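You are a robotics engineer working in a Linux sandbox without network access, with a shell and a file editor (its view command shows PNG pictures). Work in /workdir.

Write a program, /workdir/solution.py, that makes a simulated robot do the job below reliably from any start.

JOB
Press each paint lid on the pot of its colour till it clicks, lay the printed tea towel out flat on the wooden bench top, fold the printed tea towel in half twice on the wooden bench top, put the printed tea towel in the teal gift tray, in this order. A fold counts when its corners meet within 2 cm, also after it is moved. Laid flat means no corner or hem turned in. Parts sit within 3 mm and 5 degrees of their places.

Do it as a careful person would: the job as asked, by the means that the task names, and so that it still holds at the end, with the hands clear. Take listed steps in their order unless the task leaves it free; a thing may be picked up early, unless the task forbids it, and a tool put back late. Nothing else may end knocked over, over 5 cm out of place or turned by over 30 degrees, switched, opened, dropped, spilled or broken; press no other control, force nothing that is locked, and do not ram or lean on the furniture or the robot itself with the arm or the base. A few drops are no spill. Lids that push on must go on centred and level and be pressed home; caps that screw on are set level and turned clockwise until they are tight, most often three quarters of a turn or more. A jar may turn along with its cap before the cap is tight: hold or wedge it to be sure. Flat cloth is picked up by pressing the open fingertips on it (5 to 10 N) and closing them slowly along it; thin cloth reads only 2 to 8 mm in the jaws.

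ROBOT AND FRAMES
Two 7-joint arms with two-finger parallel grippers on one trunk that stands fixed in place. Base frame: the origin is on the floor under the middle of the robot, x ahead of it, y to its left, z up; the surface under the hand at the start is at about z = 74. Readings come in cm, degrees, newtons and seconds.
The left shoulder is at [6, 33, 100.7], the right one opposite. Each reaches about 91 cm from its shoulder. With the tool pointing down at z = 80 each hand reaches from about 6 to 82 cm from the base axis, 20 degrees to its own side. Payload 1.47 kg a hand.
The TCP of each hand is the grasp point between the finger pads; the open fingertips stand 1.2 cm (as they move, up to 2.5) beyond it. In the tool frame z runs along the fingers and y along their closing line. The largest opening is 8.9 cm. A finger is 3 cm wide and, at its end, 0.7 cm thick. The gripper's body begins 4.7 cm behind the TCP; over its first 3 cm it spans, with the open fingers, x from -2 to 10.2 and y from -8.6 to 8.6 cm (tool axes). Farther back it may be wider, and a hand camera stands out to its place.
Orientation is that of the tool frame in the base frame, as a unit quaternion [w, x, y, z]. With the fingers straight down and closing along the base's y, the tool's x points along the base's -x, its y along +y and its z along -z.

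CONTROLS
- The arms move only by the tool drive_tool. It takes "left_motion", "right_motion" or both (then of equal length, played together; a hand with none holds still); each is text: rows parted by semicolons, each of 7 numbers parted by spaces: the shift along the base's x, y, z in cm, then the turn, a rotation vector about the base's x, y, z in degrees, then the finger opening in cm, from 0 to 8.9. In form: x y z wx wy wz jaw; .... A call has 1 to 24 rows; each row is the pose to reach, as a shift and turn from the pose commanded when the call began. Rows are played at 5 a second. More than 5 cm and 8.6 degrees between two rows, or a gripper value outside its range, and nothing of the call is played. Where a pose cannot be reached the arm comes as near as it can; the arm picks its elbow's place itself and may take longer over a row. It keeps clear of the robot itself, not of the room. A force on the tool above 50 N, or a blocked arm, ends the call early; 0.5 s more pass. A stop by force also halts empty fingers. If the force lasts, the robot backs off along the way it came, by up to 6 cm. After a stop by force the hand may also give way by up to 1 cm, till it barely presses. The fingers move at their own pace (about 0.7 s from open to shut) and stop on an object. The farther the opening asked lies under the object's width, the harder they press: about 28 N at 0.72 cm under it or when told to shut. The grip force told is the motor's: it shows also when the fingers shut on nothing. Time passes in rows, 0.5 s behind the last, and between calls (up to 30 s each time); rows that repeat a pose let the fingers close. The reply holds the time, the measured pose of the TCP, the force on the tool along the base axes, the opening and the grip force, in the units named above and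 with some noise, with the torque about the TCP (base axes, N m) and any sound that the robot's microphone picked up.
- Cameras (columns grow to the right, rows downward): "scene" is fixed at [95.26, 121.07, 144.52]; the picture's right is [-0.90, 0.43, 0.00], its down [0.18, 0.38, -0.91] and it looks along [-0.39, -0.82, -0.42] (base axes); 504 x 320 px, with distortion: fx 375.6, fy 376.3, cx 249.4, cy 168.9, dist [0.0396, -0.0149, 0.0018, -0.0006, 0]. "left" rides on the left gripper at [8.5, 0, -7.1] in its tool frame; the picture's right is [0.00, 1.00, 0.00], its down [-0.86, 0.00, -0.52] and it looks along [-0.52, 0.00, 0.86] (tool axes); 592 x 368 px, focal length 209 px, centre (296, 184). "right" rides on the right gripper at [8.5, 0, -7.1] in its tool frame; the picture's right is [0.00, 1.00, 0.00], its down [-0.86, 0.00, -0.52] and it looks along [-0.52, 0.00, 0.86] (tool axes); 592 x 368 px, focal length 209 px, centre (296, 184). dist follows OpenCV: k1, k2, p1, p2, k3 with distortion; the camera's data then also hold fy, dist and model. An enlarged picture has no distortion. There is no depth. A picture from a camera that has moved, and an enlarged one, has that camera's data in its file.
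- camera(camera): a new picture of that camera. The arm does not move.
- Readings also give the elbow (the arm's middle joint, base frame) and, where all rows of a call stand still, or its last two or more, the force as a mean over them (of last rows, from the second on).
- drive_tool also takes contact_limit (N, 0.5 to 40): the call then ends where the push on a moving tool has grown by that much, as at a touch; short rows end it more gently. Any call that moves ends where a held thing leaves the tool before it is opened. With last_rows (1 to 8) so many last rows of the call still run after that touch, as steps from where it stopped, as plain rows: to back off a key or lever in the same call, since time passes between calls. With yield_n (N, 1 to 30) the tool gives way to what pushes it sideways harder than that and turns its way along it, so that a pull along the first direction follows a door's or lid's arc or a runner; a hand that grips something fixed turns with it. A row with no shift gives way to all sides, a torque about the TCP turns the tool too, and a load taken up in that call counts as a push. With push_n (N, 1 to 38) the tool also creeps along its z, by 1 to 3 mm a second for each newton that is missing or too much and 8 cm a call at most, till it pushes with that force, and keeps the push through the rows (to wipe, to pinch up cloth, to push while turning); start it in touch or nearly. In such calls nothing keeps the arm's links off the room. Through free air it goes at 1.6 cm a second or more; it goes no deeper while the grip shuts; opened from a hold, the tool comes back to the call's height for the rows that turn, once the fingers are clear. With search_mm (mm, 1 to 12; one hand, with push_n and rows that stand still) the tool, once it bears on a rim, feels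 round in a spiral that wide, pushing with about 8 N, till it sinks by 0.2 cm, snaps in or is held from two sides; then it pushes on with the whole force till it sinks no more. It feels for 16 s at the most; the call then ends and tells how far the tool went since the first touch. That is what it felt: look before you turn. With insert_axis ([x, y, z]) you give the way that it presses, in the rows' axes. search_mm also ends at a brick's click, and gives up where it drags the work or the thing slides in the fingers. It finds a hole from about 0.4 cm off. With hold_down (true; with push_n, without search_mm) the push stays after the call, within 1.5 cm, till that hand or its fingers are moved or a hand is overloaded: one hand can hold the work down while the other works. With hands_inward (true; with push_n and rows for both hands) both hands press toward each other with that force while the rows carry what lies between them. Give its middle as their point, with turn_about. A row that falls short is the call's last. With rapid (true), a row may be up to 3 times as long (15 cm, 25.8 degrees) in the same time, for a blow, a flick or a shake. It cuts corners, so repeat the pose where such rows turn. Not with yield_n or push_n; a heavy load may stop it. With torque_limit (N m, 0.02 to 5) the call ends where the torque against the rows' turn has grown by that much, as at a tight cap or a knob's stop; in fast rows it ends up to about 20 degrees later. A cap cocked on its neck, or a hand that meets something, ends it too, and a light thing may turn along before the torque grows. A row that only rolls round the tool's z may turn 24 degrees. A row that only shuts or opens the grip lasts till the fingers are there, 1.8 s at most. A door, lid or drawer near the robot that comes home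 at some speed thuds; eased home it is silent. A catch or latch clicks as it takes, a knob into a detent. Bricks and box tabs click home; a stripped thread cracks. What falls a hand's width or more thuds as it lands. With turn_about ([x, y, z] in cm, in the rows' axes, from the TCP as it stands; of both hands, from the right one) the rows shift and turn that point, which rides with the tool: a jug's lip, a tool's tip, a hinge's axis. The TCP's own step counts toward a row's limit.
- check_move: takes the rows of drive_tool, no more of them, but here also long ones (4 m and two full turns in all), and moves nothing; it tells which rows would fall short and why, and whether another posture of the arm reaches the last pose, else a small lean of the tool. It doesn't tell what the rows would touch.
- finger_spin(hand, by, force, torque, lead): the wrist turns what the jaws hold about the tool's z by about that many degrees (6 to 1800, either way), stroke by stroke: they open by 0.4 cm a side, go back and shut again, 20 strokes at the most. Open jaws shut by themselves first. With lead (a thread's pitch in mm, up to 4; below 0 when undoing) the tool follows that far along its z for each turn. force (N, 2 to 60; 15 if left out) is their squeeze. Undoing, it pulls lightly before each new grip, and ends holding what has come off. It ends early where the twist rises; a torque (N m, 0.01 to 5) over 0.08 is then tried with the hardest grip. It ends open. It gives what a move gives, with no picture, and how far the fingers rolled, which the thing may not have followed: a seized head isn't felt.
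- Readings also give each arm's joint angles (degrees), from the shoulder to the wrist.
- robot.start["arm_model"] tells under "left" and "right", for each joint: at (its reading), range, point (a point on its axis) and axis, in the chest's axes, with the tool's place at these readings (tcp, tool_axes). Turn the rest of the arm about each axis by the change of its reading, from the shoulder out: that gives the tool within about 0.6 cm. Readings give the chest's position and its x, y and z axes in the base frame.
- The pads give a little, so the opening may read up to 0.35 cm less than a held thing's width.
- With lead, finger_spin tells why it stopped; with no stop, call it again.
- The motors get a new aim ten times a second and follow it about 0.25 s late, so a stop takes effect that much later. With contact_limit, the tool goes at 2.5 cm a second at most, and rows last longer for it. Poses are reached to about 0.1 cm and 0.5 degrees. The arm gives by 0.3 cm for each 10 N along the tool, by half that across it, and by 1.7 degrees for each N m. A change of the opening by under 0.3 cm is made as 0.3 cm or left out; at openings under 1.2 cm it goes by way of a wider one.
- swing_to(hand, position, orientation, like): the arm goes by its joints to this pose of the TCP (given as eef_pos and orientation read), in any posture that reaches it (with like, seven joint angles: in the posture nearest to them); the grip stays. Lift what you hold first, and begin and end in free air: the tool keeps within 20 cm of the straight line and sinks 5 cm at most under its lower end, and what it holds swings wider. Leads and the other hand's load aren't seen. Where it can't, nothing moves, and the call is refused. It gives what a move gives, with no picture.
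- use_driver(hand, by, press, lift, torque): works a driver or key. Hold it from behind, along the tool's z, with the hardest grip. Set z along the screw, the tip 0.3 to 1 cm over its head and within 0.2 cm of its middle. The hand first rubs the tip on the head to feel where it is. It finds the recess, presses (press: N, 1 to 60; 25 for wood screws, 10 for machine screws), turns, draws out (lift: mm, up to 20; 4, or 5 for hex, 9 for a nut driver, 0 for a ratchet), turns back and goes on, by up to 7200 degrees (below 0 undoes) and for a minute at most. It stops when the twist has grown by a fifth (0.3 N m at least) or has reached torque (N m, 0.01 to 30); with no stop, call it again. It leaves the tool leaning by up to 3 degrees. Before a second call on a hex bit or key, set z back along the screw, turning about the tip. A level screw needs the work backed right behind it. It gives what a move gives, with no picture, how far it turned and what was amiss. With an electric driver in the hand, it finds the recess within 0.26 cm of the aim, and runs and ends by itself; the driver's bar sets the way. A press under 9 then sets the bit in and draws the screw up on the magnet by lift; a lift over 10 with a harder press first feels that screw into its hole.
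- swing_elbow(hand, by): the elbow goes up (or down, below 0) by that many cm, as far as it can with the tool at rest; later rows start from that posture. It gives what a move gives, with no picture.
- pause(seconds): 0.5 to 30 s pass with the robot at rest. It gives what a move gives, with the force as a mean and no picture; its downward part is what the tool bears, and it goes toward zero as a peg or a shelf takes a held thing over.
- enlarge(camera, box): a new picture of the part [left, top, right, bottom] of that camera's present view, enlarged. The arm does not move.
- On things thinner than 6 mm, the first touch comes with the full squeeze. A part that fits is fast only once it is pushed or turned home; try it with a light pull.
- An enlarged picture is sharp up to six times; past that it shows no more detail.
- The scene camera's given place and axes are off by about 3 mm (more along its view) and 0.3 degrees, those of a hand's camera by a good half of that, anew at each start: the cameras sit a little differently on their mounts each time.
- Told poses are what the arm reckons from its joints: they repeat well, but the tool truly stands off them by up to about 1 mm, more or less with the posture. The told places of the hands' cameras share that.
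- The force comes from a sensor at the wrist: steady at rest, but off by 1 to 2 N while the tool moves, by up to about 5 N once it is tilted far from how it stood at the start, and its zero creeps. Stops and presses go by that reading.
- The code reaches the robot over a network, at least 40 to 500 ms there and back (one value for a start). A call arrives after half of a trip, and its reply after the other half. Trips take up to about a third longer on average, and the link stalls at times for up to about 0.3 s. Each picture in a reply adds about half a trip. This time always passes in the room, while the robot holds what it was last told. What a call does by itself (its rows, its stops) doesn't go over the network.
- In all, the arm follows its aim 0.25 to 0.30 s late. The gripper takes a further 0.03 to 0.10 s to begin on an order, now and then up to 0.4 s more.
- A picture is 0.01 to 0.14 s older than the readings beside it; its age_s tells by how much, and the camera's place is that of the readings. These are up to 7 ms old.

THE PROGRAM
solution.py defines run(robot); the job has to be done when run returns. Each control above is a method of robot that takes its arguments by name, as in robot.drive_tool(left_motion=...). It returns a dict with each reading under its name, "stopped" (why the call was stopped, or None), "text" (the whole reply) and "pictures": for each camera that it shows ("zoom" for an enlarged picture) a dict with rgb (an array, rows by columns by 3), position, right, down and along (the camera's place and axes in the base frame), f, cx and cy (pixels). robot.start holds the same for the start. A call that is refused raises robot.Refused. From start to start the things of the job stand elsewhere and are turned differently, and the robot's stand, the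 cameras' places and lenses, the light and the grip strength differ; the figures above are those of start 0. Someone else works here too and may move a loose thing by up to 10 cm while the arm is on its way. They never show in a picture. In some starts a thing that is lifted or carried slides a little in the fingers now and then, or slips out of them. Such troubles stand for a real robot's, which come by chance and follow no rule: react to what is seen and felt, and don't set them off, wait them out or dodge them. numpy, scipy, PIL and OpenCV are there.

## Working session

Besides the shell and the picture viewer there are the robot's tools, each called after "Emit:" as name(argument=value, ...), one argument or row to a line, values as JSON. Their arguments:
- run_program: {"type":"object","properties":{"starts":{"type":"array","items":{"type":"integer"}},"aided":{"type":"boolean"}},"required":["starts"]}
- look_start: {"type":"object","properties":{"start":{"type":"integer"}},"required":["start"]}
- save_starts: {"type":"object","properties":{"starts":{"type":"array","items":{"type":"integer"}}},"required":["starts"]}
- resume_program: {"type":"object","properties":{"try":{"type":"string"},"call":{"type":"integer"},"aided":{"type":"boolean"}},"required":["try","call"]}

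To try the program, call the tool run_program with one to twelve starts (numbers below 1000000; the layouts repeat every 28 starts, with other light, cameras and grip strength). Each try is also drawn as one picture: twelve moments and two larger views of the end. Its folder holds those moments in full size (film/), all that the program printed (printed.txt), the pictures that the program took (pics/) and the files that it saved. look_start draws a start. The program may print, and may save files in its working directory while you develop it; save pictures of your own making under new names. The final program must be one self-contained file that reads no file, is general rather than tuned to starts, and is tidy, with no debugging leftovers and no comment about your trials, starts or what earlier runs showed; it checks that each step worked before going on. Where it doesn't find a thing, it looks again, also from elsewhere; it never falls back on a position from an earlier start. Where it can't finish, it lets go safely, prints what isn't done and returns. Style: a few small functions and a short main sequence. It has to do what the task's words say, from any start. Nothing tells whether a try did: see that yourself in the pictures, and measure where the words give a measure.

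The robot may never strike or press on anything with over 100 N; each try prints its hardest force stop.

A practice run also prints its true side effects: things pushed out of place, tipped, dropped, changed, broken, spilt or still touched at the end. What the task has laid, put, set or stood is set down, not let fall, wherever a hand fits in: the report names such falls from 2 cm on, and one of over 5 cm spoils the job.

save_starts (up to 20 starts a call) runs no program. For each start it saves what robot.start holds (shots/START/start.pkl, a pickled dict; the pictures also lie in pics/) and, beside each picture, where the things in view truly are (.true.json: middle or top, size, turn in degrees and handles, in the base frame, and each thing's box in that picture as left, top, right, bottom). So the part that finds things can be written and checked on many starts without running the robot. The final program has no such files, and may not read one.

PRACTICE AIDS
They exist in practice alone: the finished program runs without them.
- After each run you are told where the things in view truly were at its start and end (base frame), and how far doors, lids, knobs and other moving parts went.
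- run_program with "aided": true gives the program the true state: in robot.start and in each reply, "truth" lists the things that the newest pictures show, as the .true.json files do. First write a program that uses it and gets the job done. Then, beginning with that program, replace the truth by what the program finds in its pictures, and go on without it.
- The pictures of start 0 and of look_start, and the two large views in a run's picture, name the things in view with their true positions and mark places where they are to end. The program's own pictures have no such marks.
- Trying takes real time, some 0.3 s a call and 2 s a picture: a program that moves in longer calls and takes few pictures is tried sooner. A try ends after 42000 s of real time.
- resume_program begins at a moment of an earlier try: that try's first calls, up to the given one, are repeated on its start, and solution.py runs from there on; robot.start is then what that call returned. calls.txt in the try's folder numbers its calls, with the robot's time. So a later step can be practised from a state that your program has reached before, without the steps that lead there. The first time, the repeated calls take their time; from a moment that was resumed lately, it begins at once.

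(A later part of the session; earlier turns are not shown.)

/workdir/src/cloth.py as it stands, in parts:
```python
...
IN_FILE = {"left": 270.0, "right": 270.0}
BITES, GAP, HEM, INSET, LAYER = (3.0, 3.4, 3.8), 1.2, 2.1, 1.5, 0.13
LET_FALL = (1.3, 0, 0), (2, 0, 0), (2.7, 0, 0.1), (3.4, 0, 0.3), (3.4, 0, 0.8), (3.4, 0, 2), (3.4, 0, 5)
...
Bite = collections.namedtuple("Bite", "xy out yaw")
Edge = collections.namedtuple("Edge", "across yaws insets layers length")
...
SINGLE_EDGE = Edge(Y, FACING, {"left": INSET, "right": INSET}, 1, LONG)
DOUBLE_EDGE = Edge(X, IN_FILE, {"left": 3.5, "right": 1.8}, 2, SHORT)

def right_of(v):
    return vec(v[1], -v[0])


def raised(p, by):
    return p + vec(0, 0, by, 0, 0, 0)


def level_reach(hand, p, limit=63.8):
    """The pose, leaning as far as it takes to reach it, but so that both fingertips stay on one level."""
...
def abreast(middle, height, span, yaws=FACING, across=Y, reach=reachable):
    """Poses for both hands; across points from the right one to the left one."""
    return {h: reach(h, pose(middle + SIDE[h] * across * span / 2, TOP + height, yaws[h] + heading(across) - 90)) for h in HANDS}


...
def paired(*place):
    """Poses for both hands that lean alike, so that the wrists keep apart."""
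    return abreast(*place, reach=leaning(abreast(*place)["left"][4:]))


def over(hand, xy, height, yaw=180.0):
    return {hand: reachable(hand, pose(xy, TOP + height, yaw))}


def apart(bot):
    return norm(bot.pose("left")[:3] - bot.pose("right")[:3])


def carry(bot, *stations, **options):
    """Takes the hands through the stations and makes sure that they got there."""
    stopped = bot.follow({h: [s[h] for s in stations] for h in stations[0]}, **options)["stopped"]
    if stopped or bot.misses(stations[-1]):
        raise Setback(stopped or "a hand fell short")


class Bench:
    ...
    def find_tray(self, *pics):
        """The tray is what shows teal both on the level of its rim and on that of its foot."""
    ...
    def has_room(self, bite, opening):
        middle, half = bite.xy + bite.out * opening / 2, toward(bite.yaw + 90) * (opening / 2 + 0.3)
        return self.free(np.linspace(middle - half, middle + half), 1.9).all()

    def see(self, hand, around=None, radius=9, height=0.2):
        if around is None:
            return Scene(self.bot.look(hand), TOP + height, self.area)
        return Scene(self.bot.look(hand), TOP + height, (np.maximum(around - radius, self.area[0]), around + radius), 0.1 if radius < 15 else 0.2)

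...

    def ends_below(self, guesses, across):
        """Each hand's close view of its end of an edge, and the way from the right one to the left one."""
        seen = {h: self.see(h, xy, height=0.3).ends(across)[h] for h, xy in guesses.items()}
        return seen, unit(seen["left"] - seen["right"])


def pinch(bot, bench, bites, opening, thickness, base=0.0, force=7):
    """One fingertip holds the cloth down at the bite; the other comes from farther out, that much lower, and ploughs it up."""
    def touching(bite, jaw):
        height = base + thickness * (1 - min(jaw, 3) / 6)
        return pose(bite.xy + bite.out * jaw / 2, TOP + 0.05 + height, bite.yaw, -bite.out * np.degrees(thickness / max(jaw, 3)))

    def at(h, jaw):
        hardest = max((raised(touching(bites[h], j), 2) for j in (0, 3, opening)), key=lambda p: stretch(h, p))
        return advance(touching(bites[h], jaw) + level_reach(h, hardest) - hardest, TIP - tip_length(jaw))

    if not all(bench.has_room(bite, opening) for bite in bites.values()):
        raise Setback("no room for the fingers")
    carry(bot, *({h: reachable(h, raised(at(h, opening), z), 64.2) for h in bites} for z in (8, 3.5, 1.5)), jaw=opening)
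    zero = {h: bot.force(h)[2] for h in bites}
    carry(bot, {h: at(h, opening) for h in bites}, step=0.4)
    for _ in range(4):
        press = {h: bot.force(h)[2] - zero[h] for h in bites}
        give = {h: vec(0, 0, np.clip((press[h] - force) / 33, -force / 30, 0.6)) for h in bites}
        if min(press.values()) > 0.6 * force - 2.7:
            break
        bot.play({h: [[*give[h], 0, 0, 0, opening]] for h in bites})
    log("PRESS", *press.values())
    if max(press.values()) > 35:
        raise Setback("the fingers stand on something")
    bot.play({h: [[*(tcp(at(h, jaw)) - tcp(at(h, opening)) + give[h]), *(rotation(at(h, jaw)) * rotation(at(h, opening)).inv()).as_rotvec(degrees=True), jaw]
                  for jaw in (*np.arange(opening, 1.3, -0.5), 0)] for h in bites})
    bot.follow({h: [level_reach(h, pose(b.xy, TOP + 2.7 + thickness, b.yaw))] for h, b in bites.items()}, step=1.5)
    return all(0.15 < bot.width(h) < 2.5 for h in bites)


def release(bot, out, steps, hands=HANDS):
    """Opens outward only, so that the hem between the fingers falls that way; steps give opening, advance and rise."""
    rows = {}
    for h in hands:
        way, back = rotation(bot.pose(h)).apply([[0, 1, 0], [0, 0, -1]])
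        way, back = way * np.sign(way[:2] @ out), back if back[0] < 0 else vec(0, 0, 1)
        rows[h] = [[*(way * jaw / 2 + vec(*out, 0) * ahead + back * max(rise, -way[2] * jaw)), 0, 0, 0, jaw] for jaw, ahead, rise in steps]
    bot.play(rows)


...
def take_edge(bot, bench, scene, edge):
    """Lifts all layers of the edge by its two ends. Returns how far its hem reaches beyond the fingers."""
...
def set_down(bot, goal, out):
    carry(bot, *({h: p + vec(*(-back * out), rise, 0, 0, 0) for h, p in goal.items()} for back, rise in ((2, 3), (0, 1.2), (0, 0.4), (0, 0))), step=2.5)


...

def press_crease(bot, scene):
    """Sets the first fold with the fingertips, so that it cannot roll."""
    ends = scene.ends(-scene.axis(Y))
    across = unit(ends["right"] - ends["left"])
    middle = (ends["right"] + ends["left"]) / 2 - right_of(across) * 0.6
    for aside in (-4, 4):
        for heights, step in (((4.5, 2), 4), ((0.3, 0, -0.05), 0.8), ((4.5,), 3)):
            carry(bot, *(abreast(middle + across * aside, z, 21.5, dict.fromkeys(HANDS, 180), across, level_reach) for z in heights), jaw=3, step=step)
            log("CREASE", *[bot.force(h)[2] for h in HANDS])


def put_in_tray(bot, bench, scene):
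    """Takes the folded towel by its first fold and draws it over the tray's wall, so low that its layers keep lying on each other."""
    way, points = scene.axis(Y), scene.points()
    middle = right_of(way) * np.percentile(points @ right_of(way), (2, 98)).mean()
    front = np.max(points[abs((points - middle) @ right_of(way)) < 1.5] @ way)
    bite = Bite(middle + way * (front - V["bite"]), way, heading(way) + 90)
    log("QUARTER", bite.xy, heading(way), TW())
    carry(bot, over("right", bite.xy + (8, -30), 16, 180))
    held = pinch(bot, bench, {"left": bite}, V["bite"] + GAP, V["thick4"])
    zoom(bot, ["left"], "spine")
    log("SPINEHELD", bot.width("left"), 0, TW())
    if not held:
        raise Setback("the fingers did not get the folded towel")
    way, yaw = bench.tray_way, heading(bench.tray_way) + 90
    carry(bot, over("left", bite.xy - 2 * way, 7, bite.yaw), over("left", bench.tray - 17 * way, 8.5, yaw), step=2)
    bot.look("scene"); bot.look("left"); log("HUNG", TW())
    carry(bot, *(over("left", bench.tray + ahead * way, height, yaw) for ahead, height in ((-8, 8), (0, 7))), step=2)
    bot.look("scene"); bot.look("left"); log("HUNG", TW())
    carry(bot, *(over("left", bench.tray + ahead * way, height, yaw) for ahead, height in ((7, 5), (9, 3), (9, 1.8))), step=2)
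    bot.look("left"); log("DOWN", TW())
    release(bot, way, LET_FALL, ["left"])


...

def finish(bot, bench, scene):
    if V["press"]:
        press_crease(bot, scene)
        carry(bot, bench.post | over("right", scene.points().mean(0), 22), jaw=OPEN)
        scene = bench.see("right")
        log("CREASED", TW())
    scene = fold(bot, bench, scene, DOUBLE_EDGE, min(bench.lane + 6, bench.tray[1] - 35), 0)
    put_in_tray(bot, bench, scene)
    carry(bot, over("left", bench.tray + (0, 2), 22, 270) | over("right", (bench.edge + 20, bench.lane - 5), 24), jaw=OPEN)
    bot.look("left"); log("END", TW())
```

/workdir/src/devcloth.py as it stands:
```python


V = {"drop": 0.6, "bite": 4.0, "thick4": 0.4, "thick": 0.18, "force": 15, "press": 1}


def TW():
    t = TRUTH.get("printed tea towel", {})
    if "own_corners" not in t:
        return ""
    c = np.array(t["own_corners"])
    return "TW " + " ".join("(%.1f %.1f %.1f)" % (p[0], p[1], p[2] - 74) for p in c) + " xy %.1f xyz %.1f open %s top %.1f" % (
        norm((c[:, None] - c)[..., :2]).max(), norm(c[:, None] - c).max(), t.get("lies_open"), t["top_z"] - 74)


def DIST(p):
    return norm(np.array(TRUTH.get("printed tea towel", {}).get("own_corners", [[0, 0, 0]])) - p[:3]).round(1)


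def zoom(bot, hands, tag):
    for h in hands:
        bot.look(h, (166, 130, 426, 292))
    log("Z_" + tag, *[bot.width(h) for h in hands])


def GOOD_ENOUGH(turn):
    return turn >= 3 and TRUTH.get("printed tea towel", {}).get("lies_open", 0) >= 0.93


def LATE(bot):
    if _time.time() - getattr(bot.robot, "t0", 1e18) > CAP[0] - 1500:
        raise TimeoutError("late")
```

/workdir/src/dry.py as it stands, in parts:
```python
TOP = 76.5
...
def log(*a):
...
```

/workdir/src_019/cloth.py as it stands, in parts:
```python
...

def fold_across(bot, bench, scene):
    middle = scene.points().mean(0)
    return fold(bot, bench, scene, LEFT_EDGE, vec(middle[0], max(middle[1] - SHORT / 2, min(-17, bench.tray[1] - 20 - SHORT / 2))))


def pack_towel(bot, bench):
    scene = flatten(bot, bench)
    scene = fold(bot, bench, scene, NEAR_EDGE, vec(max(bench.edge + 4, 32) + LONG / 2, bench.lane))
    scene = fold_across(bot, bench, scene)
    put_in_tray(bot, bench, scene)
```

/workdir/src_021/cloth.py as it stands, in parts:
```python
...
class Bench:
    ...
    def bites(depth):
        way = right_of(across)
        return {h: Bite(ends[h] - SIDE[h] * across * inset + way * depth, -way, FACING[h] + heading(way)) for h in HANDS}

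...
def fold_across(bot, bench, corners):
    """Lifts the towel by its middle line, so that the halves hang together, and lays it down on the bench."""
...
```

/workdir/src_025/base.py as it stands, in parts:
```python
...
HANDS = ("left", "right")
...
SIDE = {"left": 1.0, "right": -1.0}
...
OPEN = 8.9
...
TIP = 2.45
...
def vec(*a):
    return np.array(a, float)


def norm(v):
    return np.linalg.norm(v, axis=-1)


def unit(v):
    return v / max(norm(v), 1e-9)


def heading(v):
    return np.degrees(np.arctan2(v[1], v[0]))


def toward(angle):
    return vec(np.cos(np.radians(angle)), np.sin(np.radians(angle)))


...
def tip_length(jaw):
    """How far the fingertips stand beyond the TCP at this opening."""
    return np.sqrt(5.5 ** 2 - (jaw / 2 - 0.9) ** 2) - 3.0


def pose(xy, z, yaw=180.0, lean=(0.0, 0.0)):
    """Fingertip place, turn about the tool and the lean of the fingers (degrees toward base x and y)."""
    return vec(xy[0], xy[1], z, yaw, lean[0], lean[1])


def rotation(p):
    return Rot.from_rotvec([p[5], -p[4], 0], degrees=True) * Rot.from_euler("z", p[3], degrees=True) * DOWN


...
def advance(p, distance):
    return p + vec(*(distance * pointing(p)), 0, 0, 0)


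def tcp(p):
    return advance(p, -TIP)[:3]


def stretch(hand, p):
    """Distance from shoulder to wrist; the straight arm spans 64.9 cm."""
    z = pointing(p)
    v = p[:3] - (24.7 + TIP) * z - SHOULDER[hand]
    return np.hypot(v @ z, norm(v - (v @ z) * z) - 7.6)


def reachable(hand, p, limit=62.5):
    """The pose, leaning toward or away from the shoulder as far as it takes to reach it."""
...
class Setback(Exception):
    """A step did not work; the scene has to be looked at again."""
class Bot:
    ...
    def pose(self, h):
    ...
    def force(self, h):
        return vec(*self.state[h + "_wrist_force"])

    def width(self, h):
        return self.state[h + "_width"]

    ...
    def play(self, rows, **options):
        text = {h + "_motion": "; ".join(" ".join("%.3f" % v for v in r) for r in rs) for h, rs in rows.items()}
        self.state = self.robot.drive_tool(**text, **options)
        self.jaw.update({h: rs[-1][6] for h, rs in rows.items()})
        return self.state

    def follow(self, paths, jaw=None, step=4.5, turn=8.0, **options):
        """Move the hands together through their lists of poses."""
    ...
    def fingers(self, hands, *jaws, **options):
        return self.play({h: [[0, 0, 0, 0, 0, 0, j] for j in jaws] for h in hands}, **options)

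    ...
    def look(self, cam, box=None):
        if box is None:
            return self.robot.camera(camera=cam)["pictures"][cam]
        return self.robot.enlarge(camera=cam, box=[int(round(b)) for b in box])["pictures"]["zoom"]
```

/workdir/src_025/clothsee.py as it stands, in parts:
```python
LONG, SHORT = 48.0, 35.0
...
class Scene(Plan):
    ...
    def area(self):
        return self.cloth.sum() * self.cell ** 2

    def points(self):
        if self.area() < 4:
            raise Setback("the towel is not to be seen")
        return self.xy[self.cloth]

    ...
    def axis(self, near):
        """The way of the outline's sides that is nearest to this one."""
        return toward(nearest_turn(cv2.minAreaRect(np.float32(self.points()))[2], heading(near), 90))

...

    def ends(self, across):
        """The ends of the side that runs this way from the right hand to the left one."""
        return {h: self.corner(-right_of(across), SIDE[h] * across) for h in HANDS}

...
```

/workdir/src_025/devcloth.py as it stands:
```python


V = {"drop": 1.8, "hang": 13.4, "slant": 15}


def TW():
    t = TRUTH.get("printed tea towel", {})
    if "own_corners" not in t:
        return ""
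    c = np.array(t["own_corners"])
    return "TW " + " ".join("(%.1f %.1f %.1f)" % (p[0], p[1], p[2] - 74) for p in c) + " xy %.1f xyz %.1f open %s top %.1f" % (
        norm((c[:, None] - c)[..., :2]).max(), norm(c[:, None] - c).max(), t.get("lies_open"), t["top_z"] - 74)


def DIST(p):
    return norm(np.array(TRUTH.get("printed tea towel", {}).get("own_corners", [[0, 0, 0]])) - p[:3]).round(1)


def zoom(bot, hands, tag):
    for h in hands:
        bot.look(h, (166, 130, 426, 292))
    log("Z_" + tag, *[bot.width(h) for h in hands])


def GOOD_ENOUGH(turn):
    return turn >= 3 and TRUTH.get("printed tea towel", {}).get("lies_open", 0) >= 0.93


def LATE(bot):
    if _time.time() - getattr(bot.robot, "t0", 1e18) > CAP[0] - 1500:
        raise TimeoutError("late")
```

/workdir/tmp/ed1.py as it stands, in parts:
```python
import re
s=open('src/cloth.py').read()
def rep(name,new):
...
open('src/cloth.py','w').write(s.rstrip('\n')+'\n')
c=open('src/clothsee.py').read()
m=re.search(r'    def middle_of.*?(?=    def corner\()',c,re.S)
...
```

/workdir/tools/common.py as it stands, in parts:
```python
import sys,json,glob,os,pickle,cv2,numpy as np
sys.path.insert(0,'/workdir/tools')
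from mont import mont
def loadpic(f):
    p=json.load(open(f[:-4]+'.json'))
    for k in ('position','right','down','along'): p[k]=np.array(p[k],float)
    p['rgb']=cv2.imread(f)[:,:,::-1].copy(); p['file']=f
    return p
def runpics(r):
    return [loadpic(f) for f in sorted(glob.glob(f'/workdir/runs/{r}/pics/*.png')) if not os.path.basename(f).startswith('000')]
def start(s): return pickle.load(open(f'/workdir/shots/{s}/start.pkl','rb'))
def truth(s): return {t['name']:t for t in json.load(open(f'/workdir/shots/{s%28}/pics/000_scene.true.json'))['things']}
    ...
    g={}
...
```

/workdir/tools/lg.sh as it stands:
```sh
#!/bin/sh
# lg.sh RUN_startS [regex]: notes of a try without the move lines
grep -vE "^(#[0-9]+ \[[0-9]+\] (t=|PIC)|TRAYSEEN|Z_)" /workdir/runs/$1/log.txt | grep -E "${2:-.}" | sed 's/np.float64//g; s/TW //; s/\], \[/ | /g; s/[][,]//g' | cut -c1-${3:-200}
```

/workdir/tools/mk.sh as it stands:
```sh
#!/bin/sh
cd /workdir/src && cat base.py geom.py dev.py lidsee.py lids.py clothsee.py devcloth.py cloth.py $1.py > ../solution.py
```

View /workdir/tmp/a.png

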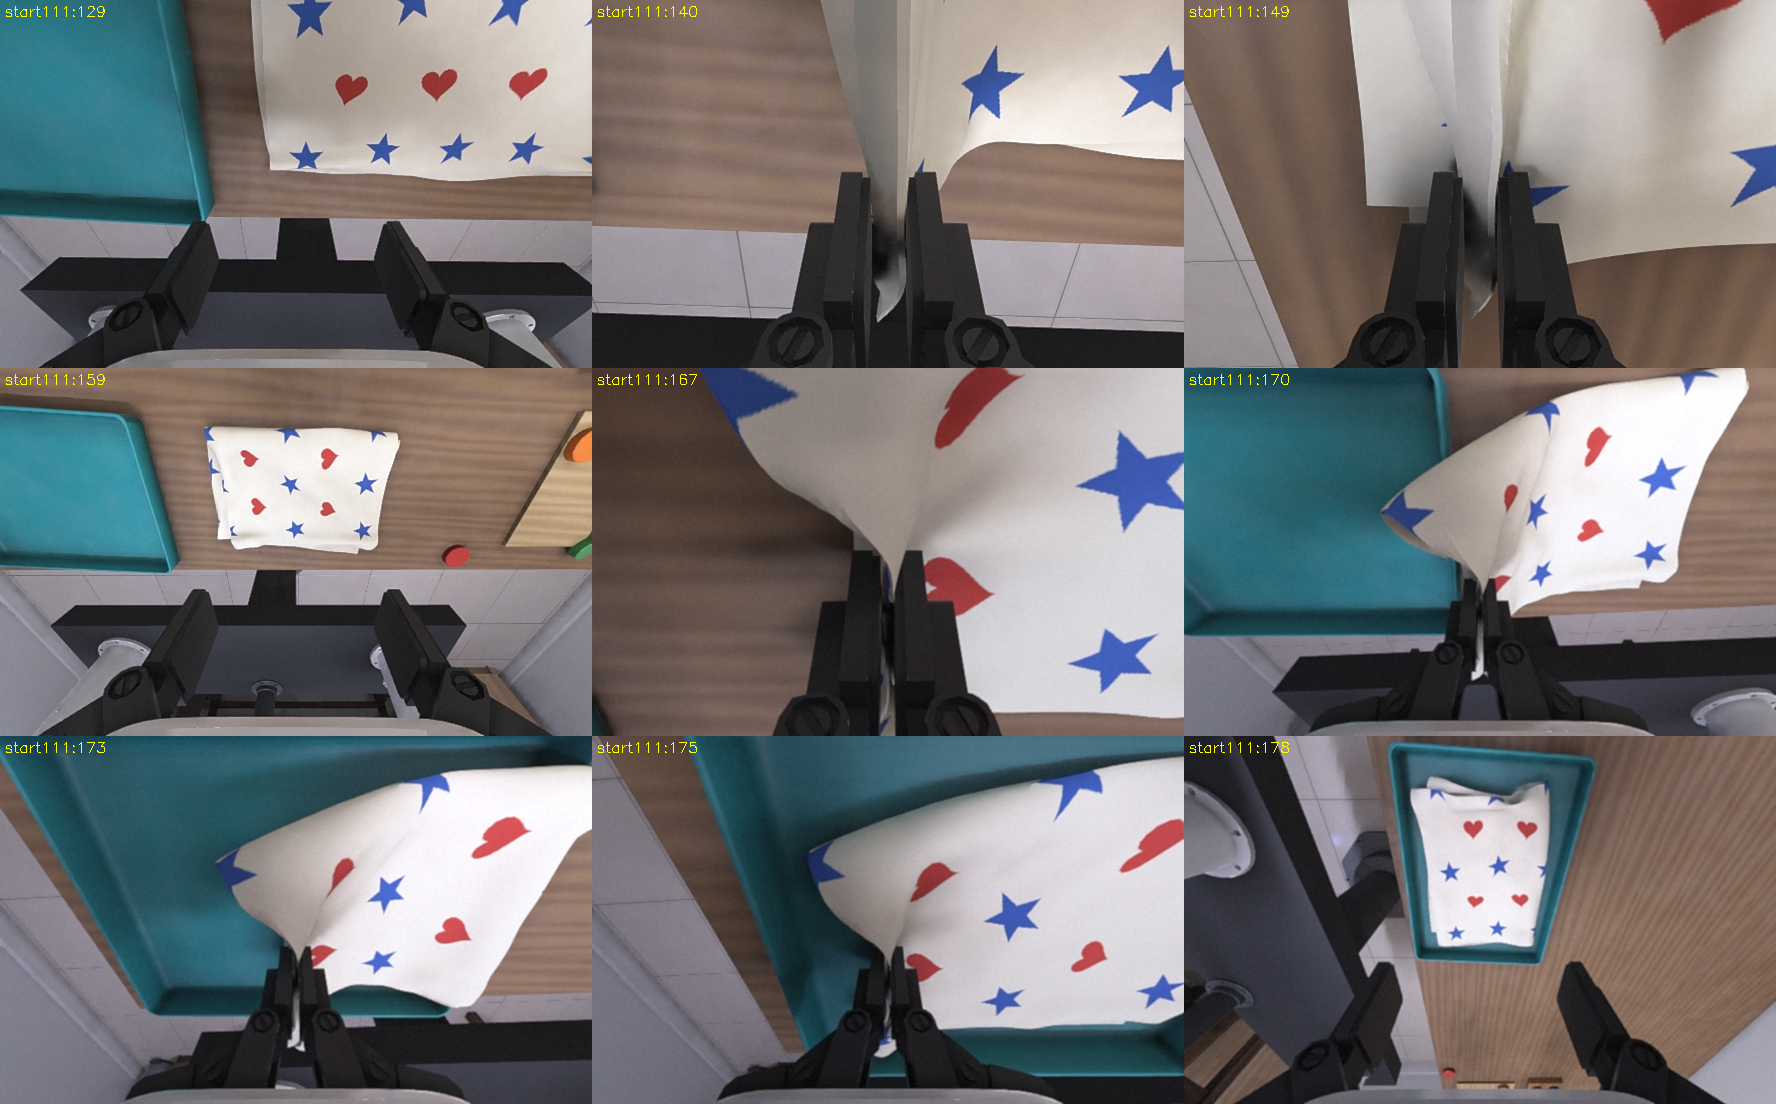

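```bash
cd /workdir && cp -r src src_027 && python - <<'EOF'
import re
p='src/cloth.py'; s=open(p).read()
old=s[s.index("def pinch("):s.index("def release(")]
new='''def stroke(bot, bites, jaws, thickness, base, force, heights=(8, 3.5, 1.5)):
    """One fingertip holds the cloth down at the bite, while the other one, farther out and that much lower, goes through these openings."""
    def touching(bite, jaw):
        height = base + thickness * (1 - min(jaw, 3) / 6)
        return pose(bite.xy + bite.out * jaw / 2, TOP + 0.05 + height, bite.yaw, -bite.out * np.degrees(thickness / max(jaw, 3)))

    def at(h, jaw):
        hardest = max((raised(touching(bites[h], j), 2) for j in jaws), key=lambda p: stretch(h, p))
        return advance(touching(bites[h], jaw) + level_reach(h, hardest) - hardest, TIP - tip_length(jaw))

    carry(bot, *({h: reachable(h, raised(at(h, jaws[0]), z), 64.2) for h in bites} for z in heights), jaw=jaws[0])
    zero = {h: bot.force(h)[2] for h in bites}
    carry(bot, {h: at(h, jaws[0]) for h in bites}, step=0.4)
    for _ in range(4):
        press = {h: bot.force(h)[2] - zero[h] for h in bites}
        give = {h: vec(0, 0, np.clip((press[h] - force) / 33, -force / 30, 0.6)) for h in bites}
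        if min(press.values()) > 0.6 * force - 2.7:
            break
        bot.play({h: [[*give[h], 0, 0, 0, jaws[0]]] for h in bites})
    log("PRESS", *press.values())
    if max(press.values()) > 35:
        raise Setback("the fingers stand on something")
    bot.play({h: [[*(tcp(at(h, jaw)) - tcp(at(h, jaws[0])) + give[h]), *(rotation(at(h, jaw)) * rotation(at(h, jaws[0])).inv()).as_rotvec(degrees=True), jaw]
                  for jaw in jaws] for h in bites})


def pinch(bot, bench, bites, opening, thickness, base=0.0, force=7):
    """Ploughs the cloth up against the inner fingertip and lifts it. Returns whether the fingers hold any."""
    if not all(bench.has_room(bite, opening) for bite in bites.values()):
        raise Setback("no room for the fingers")
    stroke(bot, bites, (*np.arange(opening, 1.3, -0.5), 0), thickness, base, force)
    bot.follow({h: [level_reach(h, pose(b.xy, TOP + 2.7 + thickness, b.yaw))] for h, b in bites.items()}, step=1.5)
    return all(0.15 < bot.width(h) < 2.5 for h in bites)


'''
s=s.replace(old,new)
s=s.replace('''    def ends_below(self, guesses, across):
        """Each hand's close view of its end of an edge, and the way from the right one to the left one."""
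        seen = {h: self.see(h, xy, height=0.3).ends(across)[h] for h, xy in guesses.items()}''','''    def ends_below(self, guesses, across, side=-1):
        """Each hand's close view of its end of an edge, and the way from the right one to the left one."""
        seen = {h: self.see(h, xy, height=0.3).ends(across, side)[h] for h, xy in guesses.items()}''')
s=s.replace('DOUBLE_EDGE = Edge(X, IN_FILE, {"left": 3.5, "right": 1.8}, 2, SHORT)','DOUBLE_EDGE = Edge(X, IN_FILE, {"left": 3.0, "right": 2.4}, 2, SHORT)')
old=s[s.index("def press_crease("):s.index("def put_in_tray(")]
new='''def fold_across(bot, bench, scene):
    """Turns the left half over onto the right one and strokes its hem flat."""
    edge, lower = DOUBLE_EDGE, scene.ends(scene.axis(X), 1)
    hem = take_edge(bot, bench, scene, edge) - V["short"]
    span, shift = apart(bot), Y * max(-2, min(-15, bench.tray[1] - 35) - lower["left"][1])
    across = unit(lower["left"] - lower["right"])
    tail = lower["right"] + across * (edge.insets["right"] + span / 2)
    carry(bot, *(paired(tail + shift.clip(least) - right_of(across) * back, height, span, edge.yaws, across) for least, back, height in ((-2, 25.5, 13), (0, 16, 12))), step=2.5)
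    lower, across = bench.ends_below({h: xy + shift for h, xy in lower.items()}, across, 1)
    log("TAILS", *lower.values(), span, TW())
    if abs(norm(lower["left"] - lower["right"]) - span - sum(edge.insets.values())) > 3:
        raise Setback("the lower half is out of shape")
    out = right_of(across)
    middle = lower["right"] + across * (edge.insets["right"] + span / 2) - out * hem
    carry(bot, paired(middle - out * 6, 7, span, edge.yaws, across), step=2.5)
    goal = abreast(middle, 0.25 + 4 * LAYER + V["drop2"], span, edge.yaws, across, level_reach)
    set_down(bot, goal, out)
    zoom(bot, HANDS, "down")
    log("DOWN", *[bot.pose(h)[:2] for h in HANDS], TW())
    release(bot, out, LET_FALL)
    zoom(bot, HANDS, "loose")
    log("LOOSE", TW())
    stroke(bot, {h: Bite(p[:2] - 2.8 * out, out, p[3]) for h, p in goal.items()}, np.arange(1.3, 6, 0.5), -0.12, 0.5, 7, (4, 1.5))
    carry(bot, {h: raised(bot.pose(h), 4) for h in HANDS}, step=1.5)
    zoom(bot, HANDS, "laid")
    log("LAID", TW())
    return bench.close_view(middle - out * 6)


def turn_packet(bot, bench, scene):
    """Pushes the folded towel round by its closed corner, till its first fold faces the tray."""
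    ahead = scene.axis(X)
    corner = scene.corner(ahead, -right_of(ahead))
    pivot = corner - 12 * ahead + 17 * right_of(ahead)
    log("TURN", corner, heading(ahead), TW())

    def pushing(angle, height):
        return over("left", pivot + 12.3 * toward(angle) + 15 * toward(angle + 90), height, angle + 90)

    first, last = heading(ahead) - 10, heading(bench.tray_way) + 2
    carry(bot, pushing(first, 8) | over("right", pivot + (0, -22), 20, 90), jaw={"left": 0})
    carry(bot, pushing(first, 2), pushing(first, 0.8), *(pushing(angle, 0.3) for angle in np.linspace(first, (first + last) / 2, 10)))
    bot.look("right"); log("HALF", TW())
    carry(bot, *(pushing(angle, 0.3) for angle in np.linspace((first + last) / 2, last, 10)), pushing(last - 4, 0.5), pushing(last - 4, 12))
    return bench.see("right", height=0.5)


'''
s=s.replace(old,new)
s=s.replace('''    def ends_below(''','''    def close_view(self, xy):
        carry(self.bot, self.post | over("right", xy, 22), jaw=OPEN)
        self.find_tray(self.bot.look("left"))
        scene = self.see("right", height=0.5)
        log("FOLDED", vec(*cv2.minAreaRect(np.float32(scene.points()))[1]), scene.area(), TW())
        return scene

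    def ends_below(''',1)
old=s[s.index("def finish("):]
new='''def finish(bot, bench, scene):
    scene = fold_across(bot, bench, scene)
    scene = turn_packet(bot, bench, scene)
    put_in_tray(bot, bench, scene)
    carry(bot, over("left", bench.tray + (0, 2), 22, 270) | over("right", (bench.edge + 20, bench.lane - 5), 24), jaw=OPEN)
    bot.look("left"); log("END", TW())
'''
s=s.replace(old,new)
s=s.replace('''    carry(bot, over("right", bite.xy + (8, -30), 16, 180))
    held = pinch(bot, bench, {"left": bite}, V["bite"] + GAP, V["thick4"])
''','''    held = pinch(bot, bench, {"left": bite}, V["bite"] + GAP, V["thick4"])
    for _ in range(V["again"]):
        zoom(bot, ["left"], "spine")
        carry(bot, over("left", bite.xy, 1.2, bite.yaw), step=1)
        bot.fingers(["left"], 3.5)
        zoom(bot, ["left"], "spine")
        log("AGAIN", TW())
        stroke(bot, {"left": bite}, (3.5, 3, 2.5, 2, 1.5, 0), V["thick4"], 0, 7, (1.0,))
''')
open(p,'w').write(s)
p='src/clothsee.py'; s=open(p).read()
s=s.replace('''    def ends(self, across):
        """The ends of the side that runs this way from the right hand to the left one."""
        return {h: self.corner(-right_of(across), SIDE[h] * across) for h in HANDS}''','''    def ends(self, across, side=-1):
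        """The ends of the nearer (-1) or farther side that runs this way from the right hand to the left one."""
        return {h: self.corner(side * right_of(across), SIDE[h] * across) for h in HANDS}''')
open(p,'w').write(s)
p='src/devcloth.py'; s=open(p).read()
s=re.sub(r'V = \{.*\}','V = {"drop": 0.6, "drop2": 0.1, "bite": 3.2, "thick4": 0.4, "thick": 0.18, "force": 15, "short": 0.4, "again": 1}',s,1)
open(p,'w').write(s)
EOF
cat src/dry.py; cat tmp/t7.py
```

```text
TOP = 76.5
W = {}
_log = log
_init = Plan.__init__
Bot.width = lambda self, h: 0.4
zoom = lambda *a: None


def fake_look(self, cam, box=None):
    if cam == "scene":
        return None
    p = self.pose(cam); R = rotation(p)
    return dict(position=tcp(p) + R.apply([8.5, 0, -7.1]), right=R.apply([0, 1, 0]), down=R.apply([-.856, 0, -.517]), along=R.apply([-.517, 0, .856]), f=209, cx=296, cy=184, rgb=np.zeros((240, 592, 3), np.uint8))


Bot.look = fake_look


def paint(self, pic, z, low, high, cell):
    _init(self, pic, z, low, high, cell)
    xy = self.xy; rgb = self.rgb
    rgb[:] = 60
    rgb[xy[..., 0] > W["xn"]] = (140, 110, 88)
    rgb[(abs(xy - W["tray"]) < TRAY_SIZE / 2).all(-1)] = (20, 130, 140)
    o, u, v, a, b = W["towel"]
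    q = (xy - o) @ np.array([u, v]).T
    m = (q > 0).all(-1) & (q < (a, b)).all(-1)
    rgb[m] = 235
    rgb[m & (norm((q - STARS[0] + (5.33, 3.5)) % (10.67, 7) - (5.33, 3.5)) < 1.2)] = (50, 80, 190)
    rgb[m & (norm((q - HEARTS[0] + (5.33, 3.5)) % (10.67, 7) - (5.33, 3.5)) < 1.2) & (q[..., 1] > 3) & (q[..., 1] < 32)] = (200, 50, 50)
    rgb[~self.seen] = 0


Plan.__init__ = paint


def log(*a):
    _log(*a)
    b = W.get("bench"); k = str(a[0])
    if k.startswith("#") and b:
        _log("    elbows", b.bot.state["left_elbow"], b.bot.state["right_elbow"], b.bot.state["left_joint angles"], b.bot.state["right_joint angles"])
    if k == "PRESS":
        W["n"] += 1
        if W["n"] == 1:
            W["towel"] = vec(b.edge + 24, b.lane + 2), toward(25), toward(115), 33, 14
        if W["n"] == 2:
            W["towel"] = vec(b.edge + 16, b.lane - 5), toward(-20), toward(70), 33, 14
        if W["n"] == 3:
            s = 1 if START % 2 else -1
            W["towel"] = vec(b.edge + 7, min(b.lane + 10, 0) - 4), toward(-20 - 36 * s), toward(-20 + 54 * s), 30, 20
        if W["n"] == 4:
            W["towel"] = vec(b.edge + 12, b.lane + 1), toward(-54), toward(36), 30, 30
        if W["n"] == 5:
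            W["towel"] = vec(max(b.edge + 4, 27), b.lane - 17.5), X, Y, 40, 35
            if START > 0 and START % 2:
                W["towel"] = vec(b.edge + 18, b.lane + 18), -Y, X, 42, 35
        if W["n"] == 6:
            W["towel"] = vec(max(b.edge + 3, 26), b.lane - 17.5), X, Y, 49, 35.4
        if W["n"] == 7:
            W["towel"] = vec(max(b.edge + 6, 30), np.clip(-16, b.lane, b.tray[1] - 39) - 17.5), X, Y, 24, 35
        if W["n"] == 8:
            W["towel"] = W["towel"][:4] + (28,)
    if k == "HANG" and W["n"] == 8:
        W["towel"] = vec(max(b.edge + 6, 30), min(b.lane + 6, b.tray[1] - 35) - 12), X, Y, 17.5, 24


def run(robot):
    try:
        bot = Bot(Spy(robot))
        W.update(xn=TRUTH["wooden bench top"]["top"][0] - 40, tray=vec(*TRUTH["towel tray"]["top"][:2]), n=0)
        W["towel"] = vec(*TRUTH["printed tea towel"]["centre"][:2]) - (10, 7), X, Y, 20, 14
        W["bench"] = bench = Bench(bot)
        log("BENCH", bench.edge, bench.lane, bench.tray, bench.tray_way)
        bot.go("right", pose((38, -46), 114, 340), pose((58, bench.lane - 36), 85, 180))
        pack_towel(bot, bench)
        log("DONE")
    except Exception:
        log(_tb.format_exc())

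wood_colour = lambda pic: (np.log(145 / 93), np.log(93))
Scene.lies_flat = lambda self: self.area() > 1600
# offline rehearsal with IK check of every row
import sys; sys.path.insert(0,'tools')
from fake import *
import ik as K
g={}; exec(open('solution.py').read(),g)
class F2(Fake):
    q={'left':None,'right':None}
    def drive_tool(s,**kw):
        st0=s.st
        for h in ('left','right'):
            if h+'_motion' in kw:
                rs=kw[h+'_motion'].split(';'); m=0
                for i in range(1,len(rs)+1):
                    t=s.t; b=g['Bot'].__new__(g['Bot']); b.state=Fake.drive_tool(s,**{h+'_motion':';'.join(rs[:i])}); s.st=st0; s.t=t
                    m=max(m,g['stretch'](h,b.pose(h)))
                if m>64.35: print('STRETCHWARN',h,round(m,2),b.pose(h).round(1))
        st=Fake.drive_tool(s,**kw); b=g['Bot'].__new__(g['Bot']); b.state=st
        for h in ('left','right'):
            if h+'_motion' in kw and kw[h+'_motion'].count(';')>1:
                p=b.pose(h); q,e=K.ik(h,p)
                rel=p[3]-g['heading'](p[:3]-g['SHOULDER'][h])
                if e>0.3 or not 10<rel<350: print('IKWARN',h,p.round(1),round(e,1),round(rel))
        return st
g['run'](F2(int(sys.argv[1])))<stdin>:134: DeprecationWarning: 'count' is passed as positional argument
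```

```bash
cd /workdir && tools/mk.sh e19 && python -c "import ast;ast.parse(open('solution.py').read())"
```

```text
(no output)
```

Emit:
resume_program(
  try="022_start111",
  call=89,
  aided=true,
)

```text
start 111: the program ran to its end; ended at 247 s after 66 calls; force stops 0; side effects: none; picture: runs/028_start111/film.png
truly, at the start (base frame, cm): red paint lid middle [34.8, -36.2, 74.6], turned -83.0 degrees; yellow paint lid middle [43.3, -57.4, 75.2], turned -153.0 degrees; green paint lid middle [36.7, -56.8, 75.1], turned 102.0 degrees; blue paint lid middle [52.8, -54.6, 75.5], turned 87.0 degrees; orange paint lid middle [52.1, -45.6, 75.5], turned 80.0 degrees; black paint lid middle [66.6, -63.4, 74.6], turned 56.0 degrees; printed tea towel middle [75.0, 35.4, 76.0], its own corners [[80.6, 41.1, 74.1], [73.2, 41.6, 74.1], [76.7, 36.9, 74.8], [79.0, 40.8, 75.2]], 21% lying open; wooden bench top top [72.3, -12.8, 74.0], turned 90.0 degrees; towel tray top [45.1, 26.6, 74.4], turned -93.0 degrees; teal gift tray middle [45.1, 26.6, 75.7], turned -93.0 degrees; lid board middle [46.3, -49.8, 74.4], turned -90.0 degrees
truly, at the end (base frame, cm): red paint lid middle [34.8, -36.2, 74.6], turned -83.0 degrees; yellow paint lid middle [43.3, -57.4, 75.2], turned -153.0 degrees; green paint lid middle [36.7, -56.8, 75.1], turned 102.0 degrees; blue paint lid middle [52.8, -54.6, 75.5], turned 87.0 degrees; orange paint lid middle [52.1, -45.6, 75.5], turned 80.0 degrees; black paint lid middle [66.6, -63.4, 74.6], turned 56.0 degrees; printed tea towel middle [44.0, 25.1, 74.9], its own corners [[50.6, 12.2, 74.6], [53.6, 12.8, 75.4], [53.2, 14.6, 75.2], [49.8, 12.5, 74.5]], 28% lying open; wooden bench top top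 [72.3, -12.8, 74.0], turned 90.0 degrees; towel tray top [45.1, 26.6, 74.4], turned -93.0 degrees; teal gift tray middle [45.1, 26.6, 75.7], turned -93.0 degrees; lid board middle [46.3, -49.8, 74.4], turned -90.0 degrees; paint set middle [65.3, -48.8, 76.1], turned -90.0 degrees
```

```bash
cd /workdir; tools/lg.sh 028_start111; ls runs/028_start111/pics | grep png | tr '\n' ' '
```

```text
ENDS 2 3.2 61.18 6.99 37.88 5.82 (38.9 -29.3 0.2) (38.3 5.7 0.6) (38.0 5.6 0.3) (37.8 -29.0 0.1) xy 35.0 xyz 35.0 open 0.5 top 1.9
PRESS 7.9 7.4
BEHIND (0.0) (0.0)
HELD True 0.77 0.59 (38.6 -28.8 0.3) (37.8 -0.3 8.1) (38.7 -1.1 7.9) (37.7 -28.5 0.1) xy 28.5 xyz 29.6 open 0.41 top 9.6
TAILS 60.05 -17.29 37.28 -17.84 17.91 (38.1 -16.6 0.3) (37.2 1.8 12.1) (38.0 0.9 11.9) (37.2 -16.4 0.1) xy 18.4 xyz 21.9 open 0.31 top 13.6
DOWN 57.49 -15.52 39.66 -15.86 (37.1 -17.2 0.3) (36.8 -14.9 1.0) (37.7 -15.7 0.9) (37.2 -16.6 0.1) xy 2.3 xyz 2.4 open 0.24 top 2.5
LOOSE (36.8 -17.0 0.2) (36.6 -18.8 2.0) (37.7 -17.6 1.9) (37.2 -16.6 0.1) xy 2.3 xyz 3.0 open 0.28 top 2.0
PRESS 3.0 3.6
LAID (36.8 -17.0 0.2) (36.5 -19.1 1.6) (37.6 -18.3 1.3) (37.2 -16.5 0.1) xy 2.7 xyz 3.1 open 0.28 top 2.0
FOLDED 19.2 26.0 475.44 (36.8 -17.0 0.2) (36.5 -19.1 1.6) (37.6 -18.3 1.3) (37.2 -16.5 0.1) xy 2.7 xyz 3.1 open 0.28 top 2.0
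TURN 61.0 -0.46 0.0 (36.8 -17.0 0.2) (36.5 -19.1 1.6) (37.6 -18.3 1.3) (37.2 -16.5 0.1) xy 2.7 xyz 3.1 open 0.28 top 2.0
HALF (38.7 -22.6 0.2) (39.7 -24.5 1.5) (40.1 -23.3 1.3) (38.7 -22.0 0.1) xy 2.7 xyz 3.0 open 0.27 top 2.9
QUARTER 41.11 -4.36 82.23 (45.3 -27.4 0.2) (47.3 -28.0 1.6) (46.7 -26.9 1.3) (44.9 -27.0 0.1) xy 2.6 xyz 3.0 open 0.28 top 1.9
PRESS 4.1
AGAIN (45.4 -27.3 0.2) (47.5 -27.7 1.5) (46.9 -26.5 1.2) (45.0 -26.8 0.1) xy 2.7 xyz 3.0 open 0.27 top 2.0
PRESS 3.5
SPINEHELD 0.66 0 (45.4 -27.3 0.2) (47.5 -27.8 1.5) (46.9 -26.5 1.2) (44.9 -26.9 0.1) xy 2.8 xyz 3.1 open 0.26 top 3.8
HUNG (48.5 -10.5 0.2) (50.6 -10.8 1.5) (50.1 -9.4 1.1) (48.0 -10.0 0.1) xy 2.7 xyz 3.1 open 0.23 top 9.6
HUNG (50.7 6.1 0.1) (53.5 6.0 0.6) (53.1 7.6 1.5) (50.1 6.5 0.1) xy 3.4 xyz 3.5 open 0.23 top 8.6
DOWN (50.6 12.2 0.6) (53.6 12.8 1.4) (53.2 14.6 1.1) (49.8 12.5 0.5) xy 4.0 xyz 4.0 open 0.27 top 5.2
END (50.6 12.2 0.6) (53.6 12.8 1.4) (53.2 14.6 1.2) (49.8 12.5 0.5) xy 4.0 xyz 4.1 open 0.28 top 3.3
113_right.png 115_left.png 116_right.png 118_left.png 119_right.png 127_left.png 128_right.png 129_zoom.png 130_zoom.png 133_left.png 134_right.png 137_zoom.png 138_zoom.png 140_zoom.png 141_zoom.png 148_zoom.png 149_zoom.png 151_left.png 152_right.png 156_right.png 158_right.png 165_zoom.png 168_zoom.png 174_zoom.png 176_scene.png 177_left.png 179_scene.png 180_left.png 182_left.png 185_left.png 
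```

```bash
cd /workdir && python tools/im.py 4 0.8 028_start111:130,134,138,141,149,152,156,158,165,168,174,177,180,182,185,148
```

```text
(no output)
```

View /workdir/tmp/a.png

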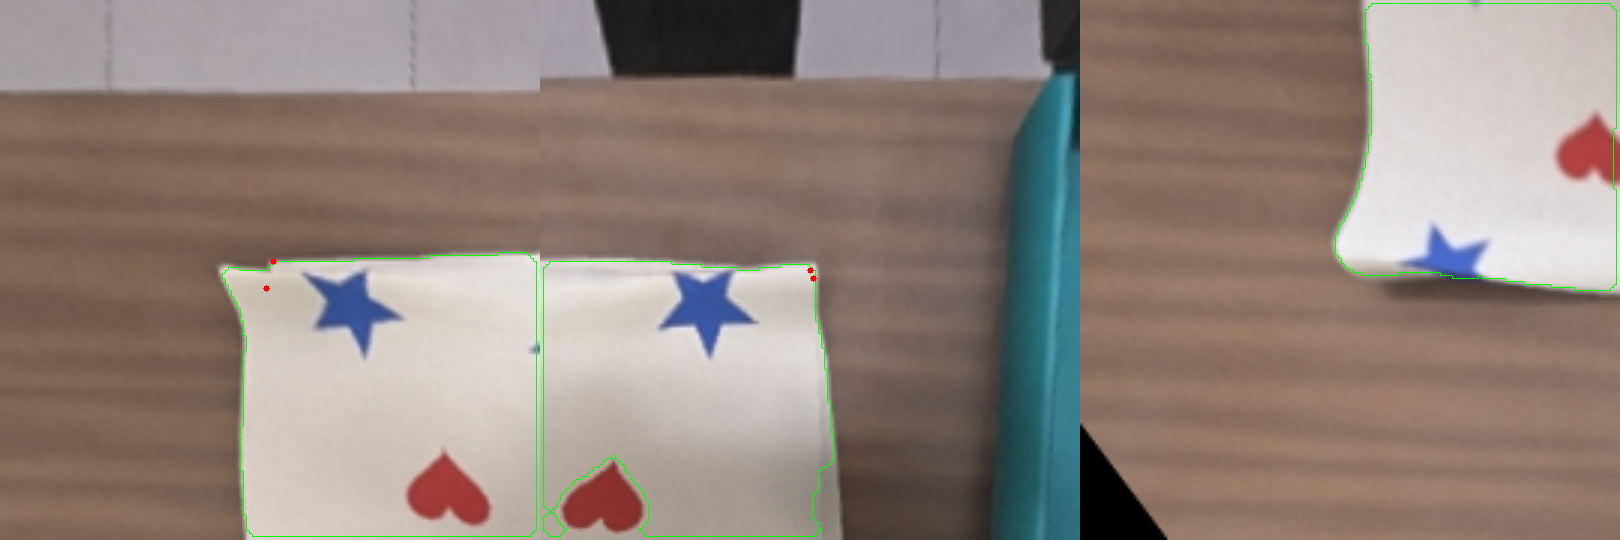

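```bash
cd /workdir; cat tools/common.py | head -30; cat > tmp/v1.py <<'EOF'
import sys; sys.path.insert(0,'/workdir/tools')
from common import *
g={}; exec(open('/workdir/solution.py').read(),g)
import json
def load(f):
    j=json.load(open(f.replace('.png','.json')))
    p={k:(np.array(v) if isinstance(v,list) else v) for k,v in j.items()}
    p['rgb']=cv2.imread(f)[...,::-1]; return p
ims=[]
for f,c,tr in (('134_right',(37.5,-16.5),[(38.1,-16.6),(37.2,-16.4)]),('119_right',(38,5.6),[(38.3,5.7),(38,5.6)]),('133_left',(60,-17),[])):
    p=load(f'/workdir/runs/028_start111/pics/{f}.png'); c=np.array(c)
    s=g['Scene'](p,74.3,(c-9,c+9),0.1)
    im=cv2.resize(np.uint8(s.rgb[...,::-1]),None,fx=3,fy=3)
    cs,_=cv2.findContours(cv2.resize(np.uint8(s.cloth),None,fx=3,fy=3,interpolation=0),1,1); cv2.drawContours(im,cs,-1,(0,255,0),1)
    for t in tr: cv2.circle(im,tuple(np.int32((np.array(t)-s.low)[::-1]*30)),3,(0,0,255),-1)
    ims.append(im)
cv2.imwrite('/workdir/tmp/a.png',np.hstack(ims))
EOF
python tmp/v1.py
```

```text
import sys,json,glob,os,pickle,cv2,numpy as np
sys.path.insert(0,'/workdir/tools')
from mont import mont
def loadpic(f):
    p=json.load(open(f[:-4]+'.json'))
    for k in ('position','right','down','along'): p[k]=np.array(p[k],float)
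    p['rgb']=cv2.imread(f)[:,:,::-1].copy(); p['file']=f
    return p
def runpics(r):
    return [loadpic(f) for f in sorted(glob.glob(f'/workdir/runs/{r}/pics/*.png')) if not os.path.basename(f).startswith('000')]
def start(s): return pickle.load(open(f'/workdir/shots/{s}/start.pkl','rb'))
def truth(s): return {t['name']:t for t in json.load(open(f'/workdir/shots/{s%28}/pics/000_scene.true.json'))['things']}
def src(*names):
    g={}
    exec(''.join(open(f'/workdir/src/{n}.py').read() for n in names),g)
    return g
```

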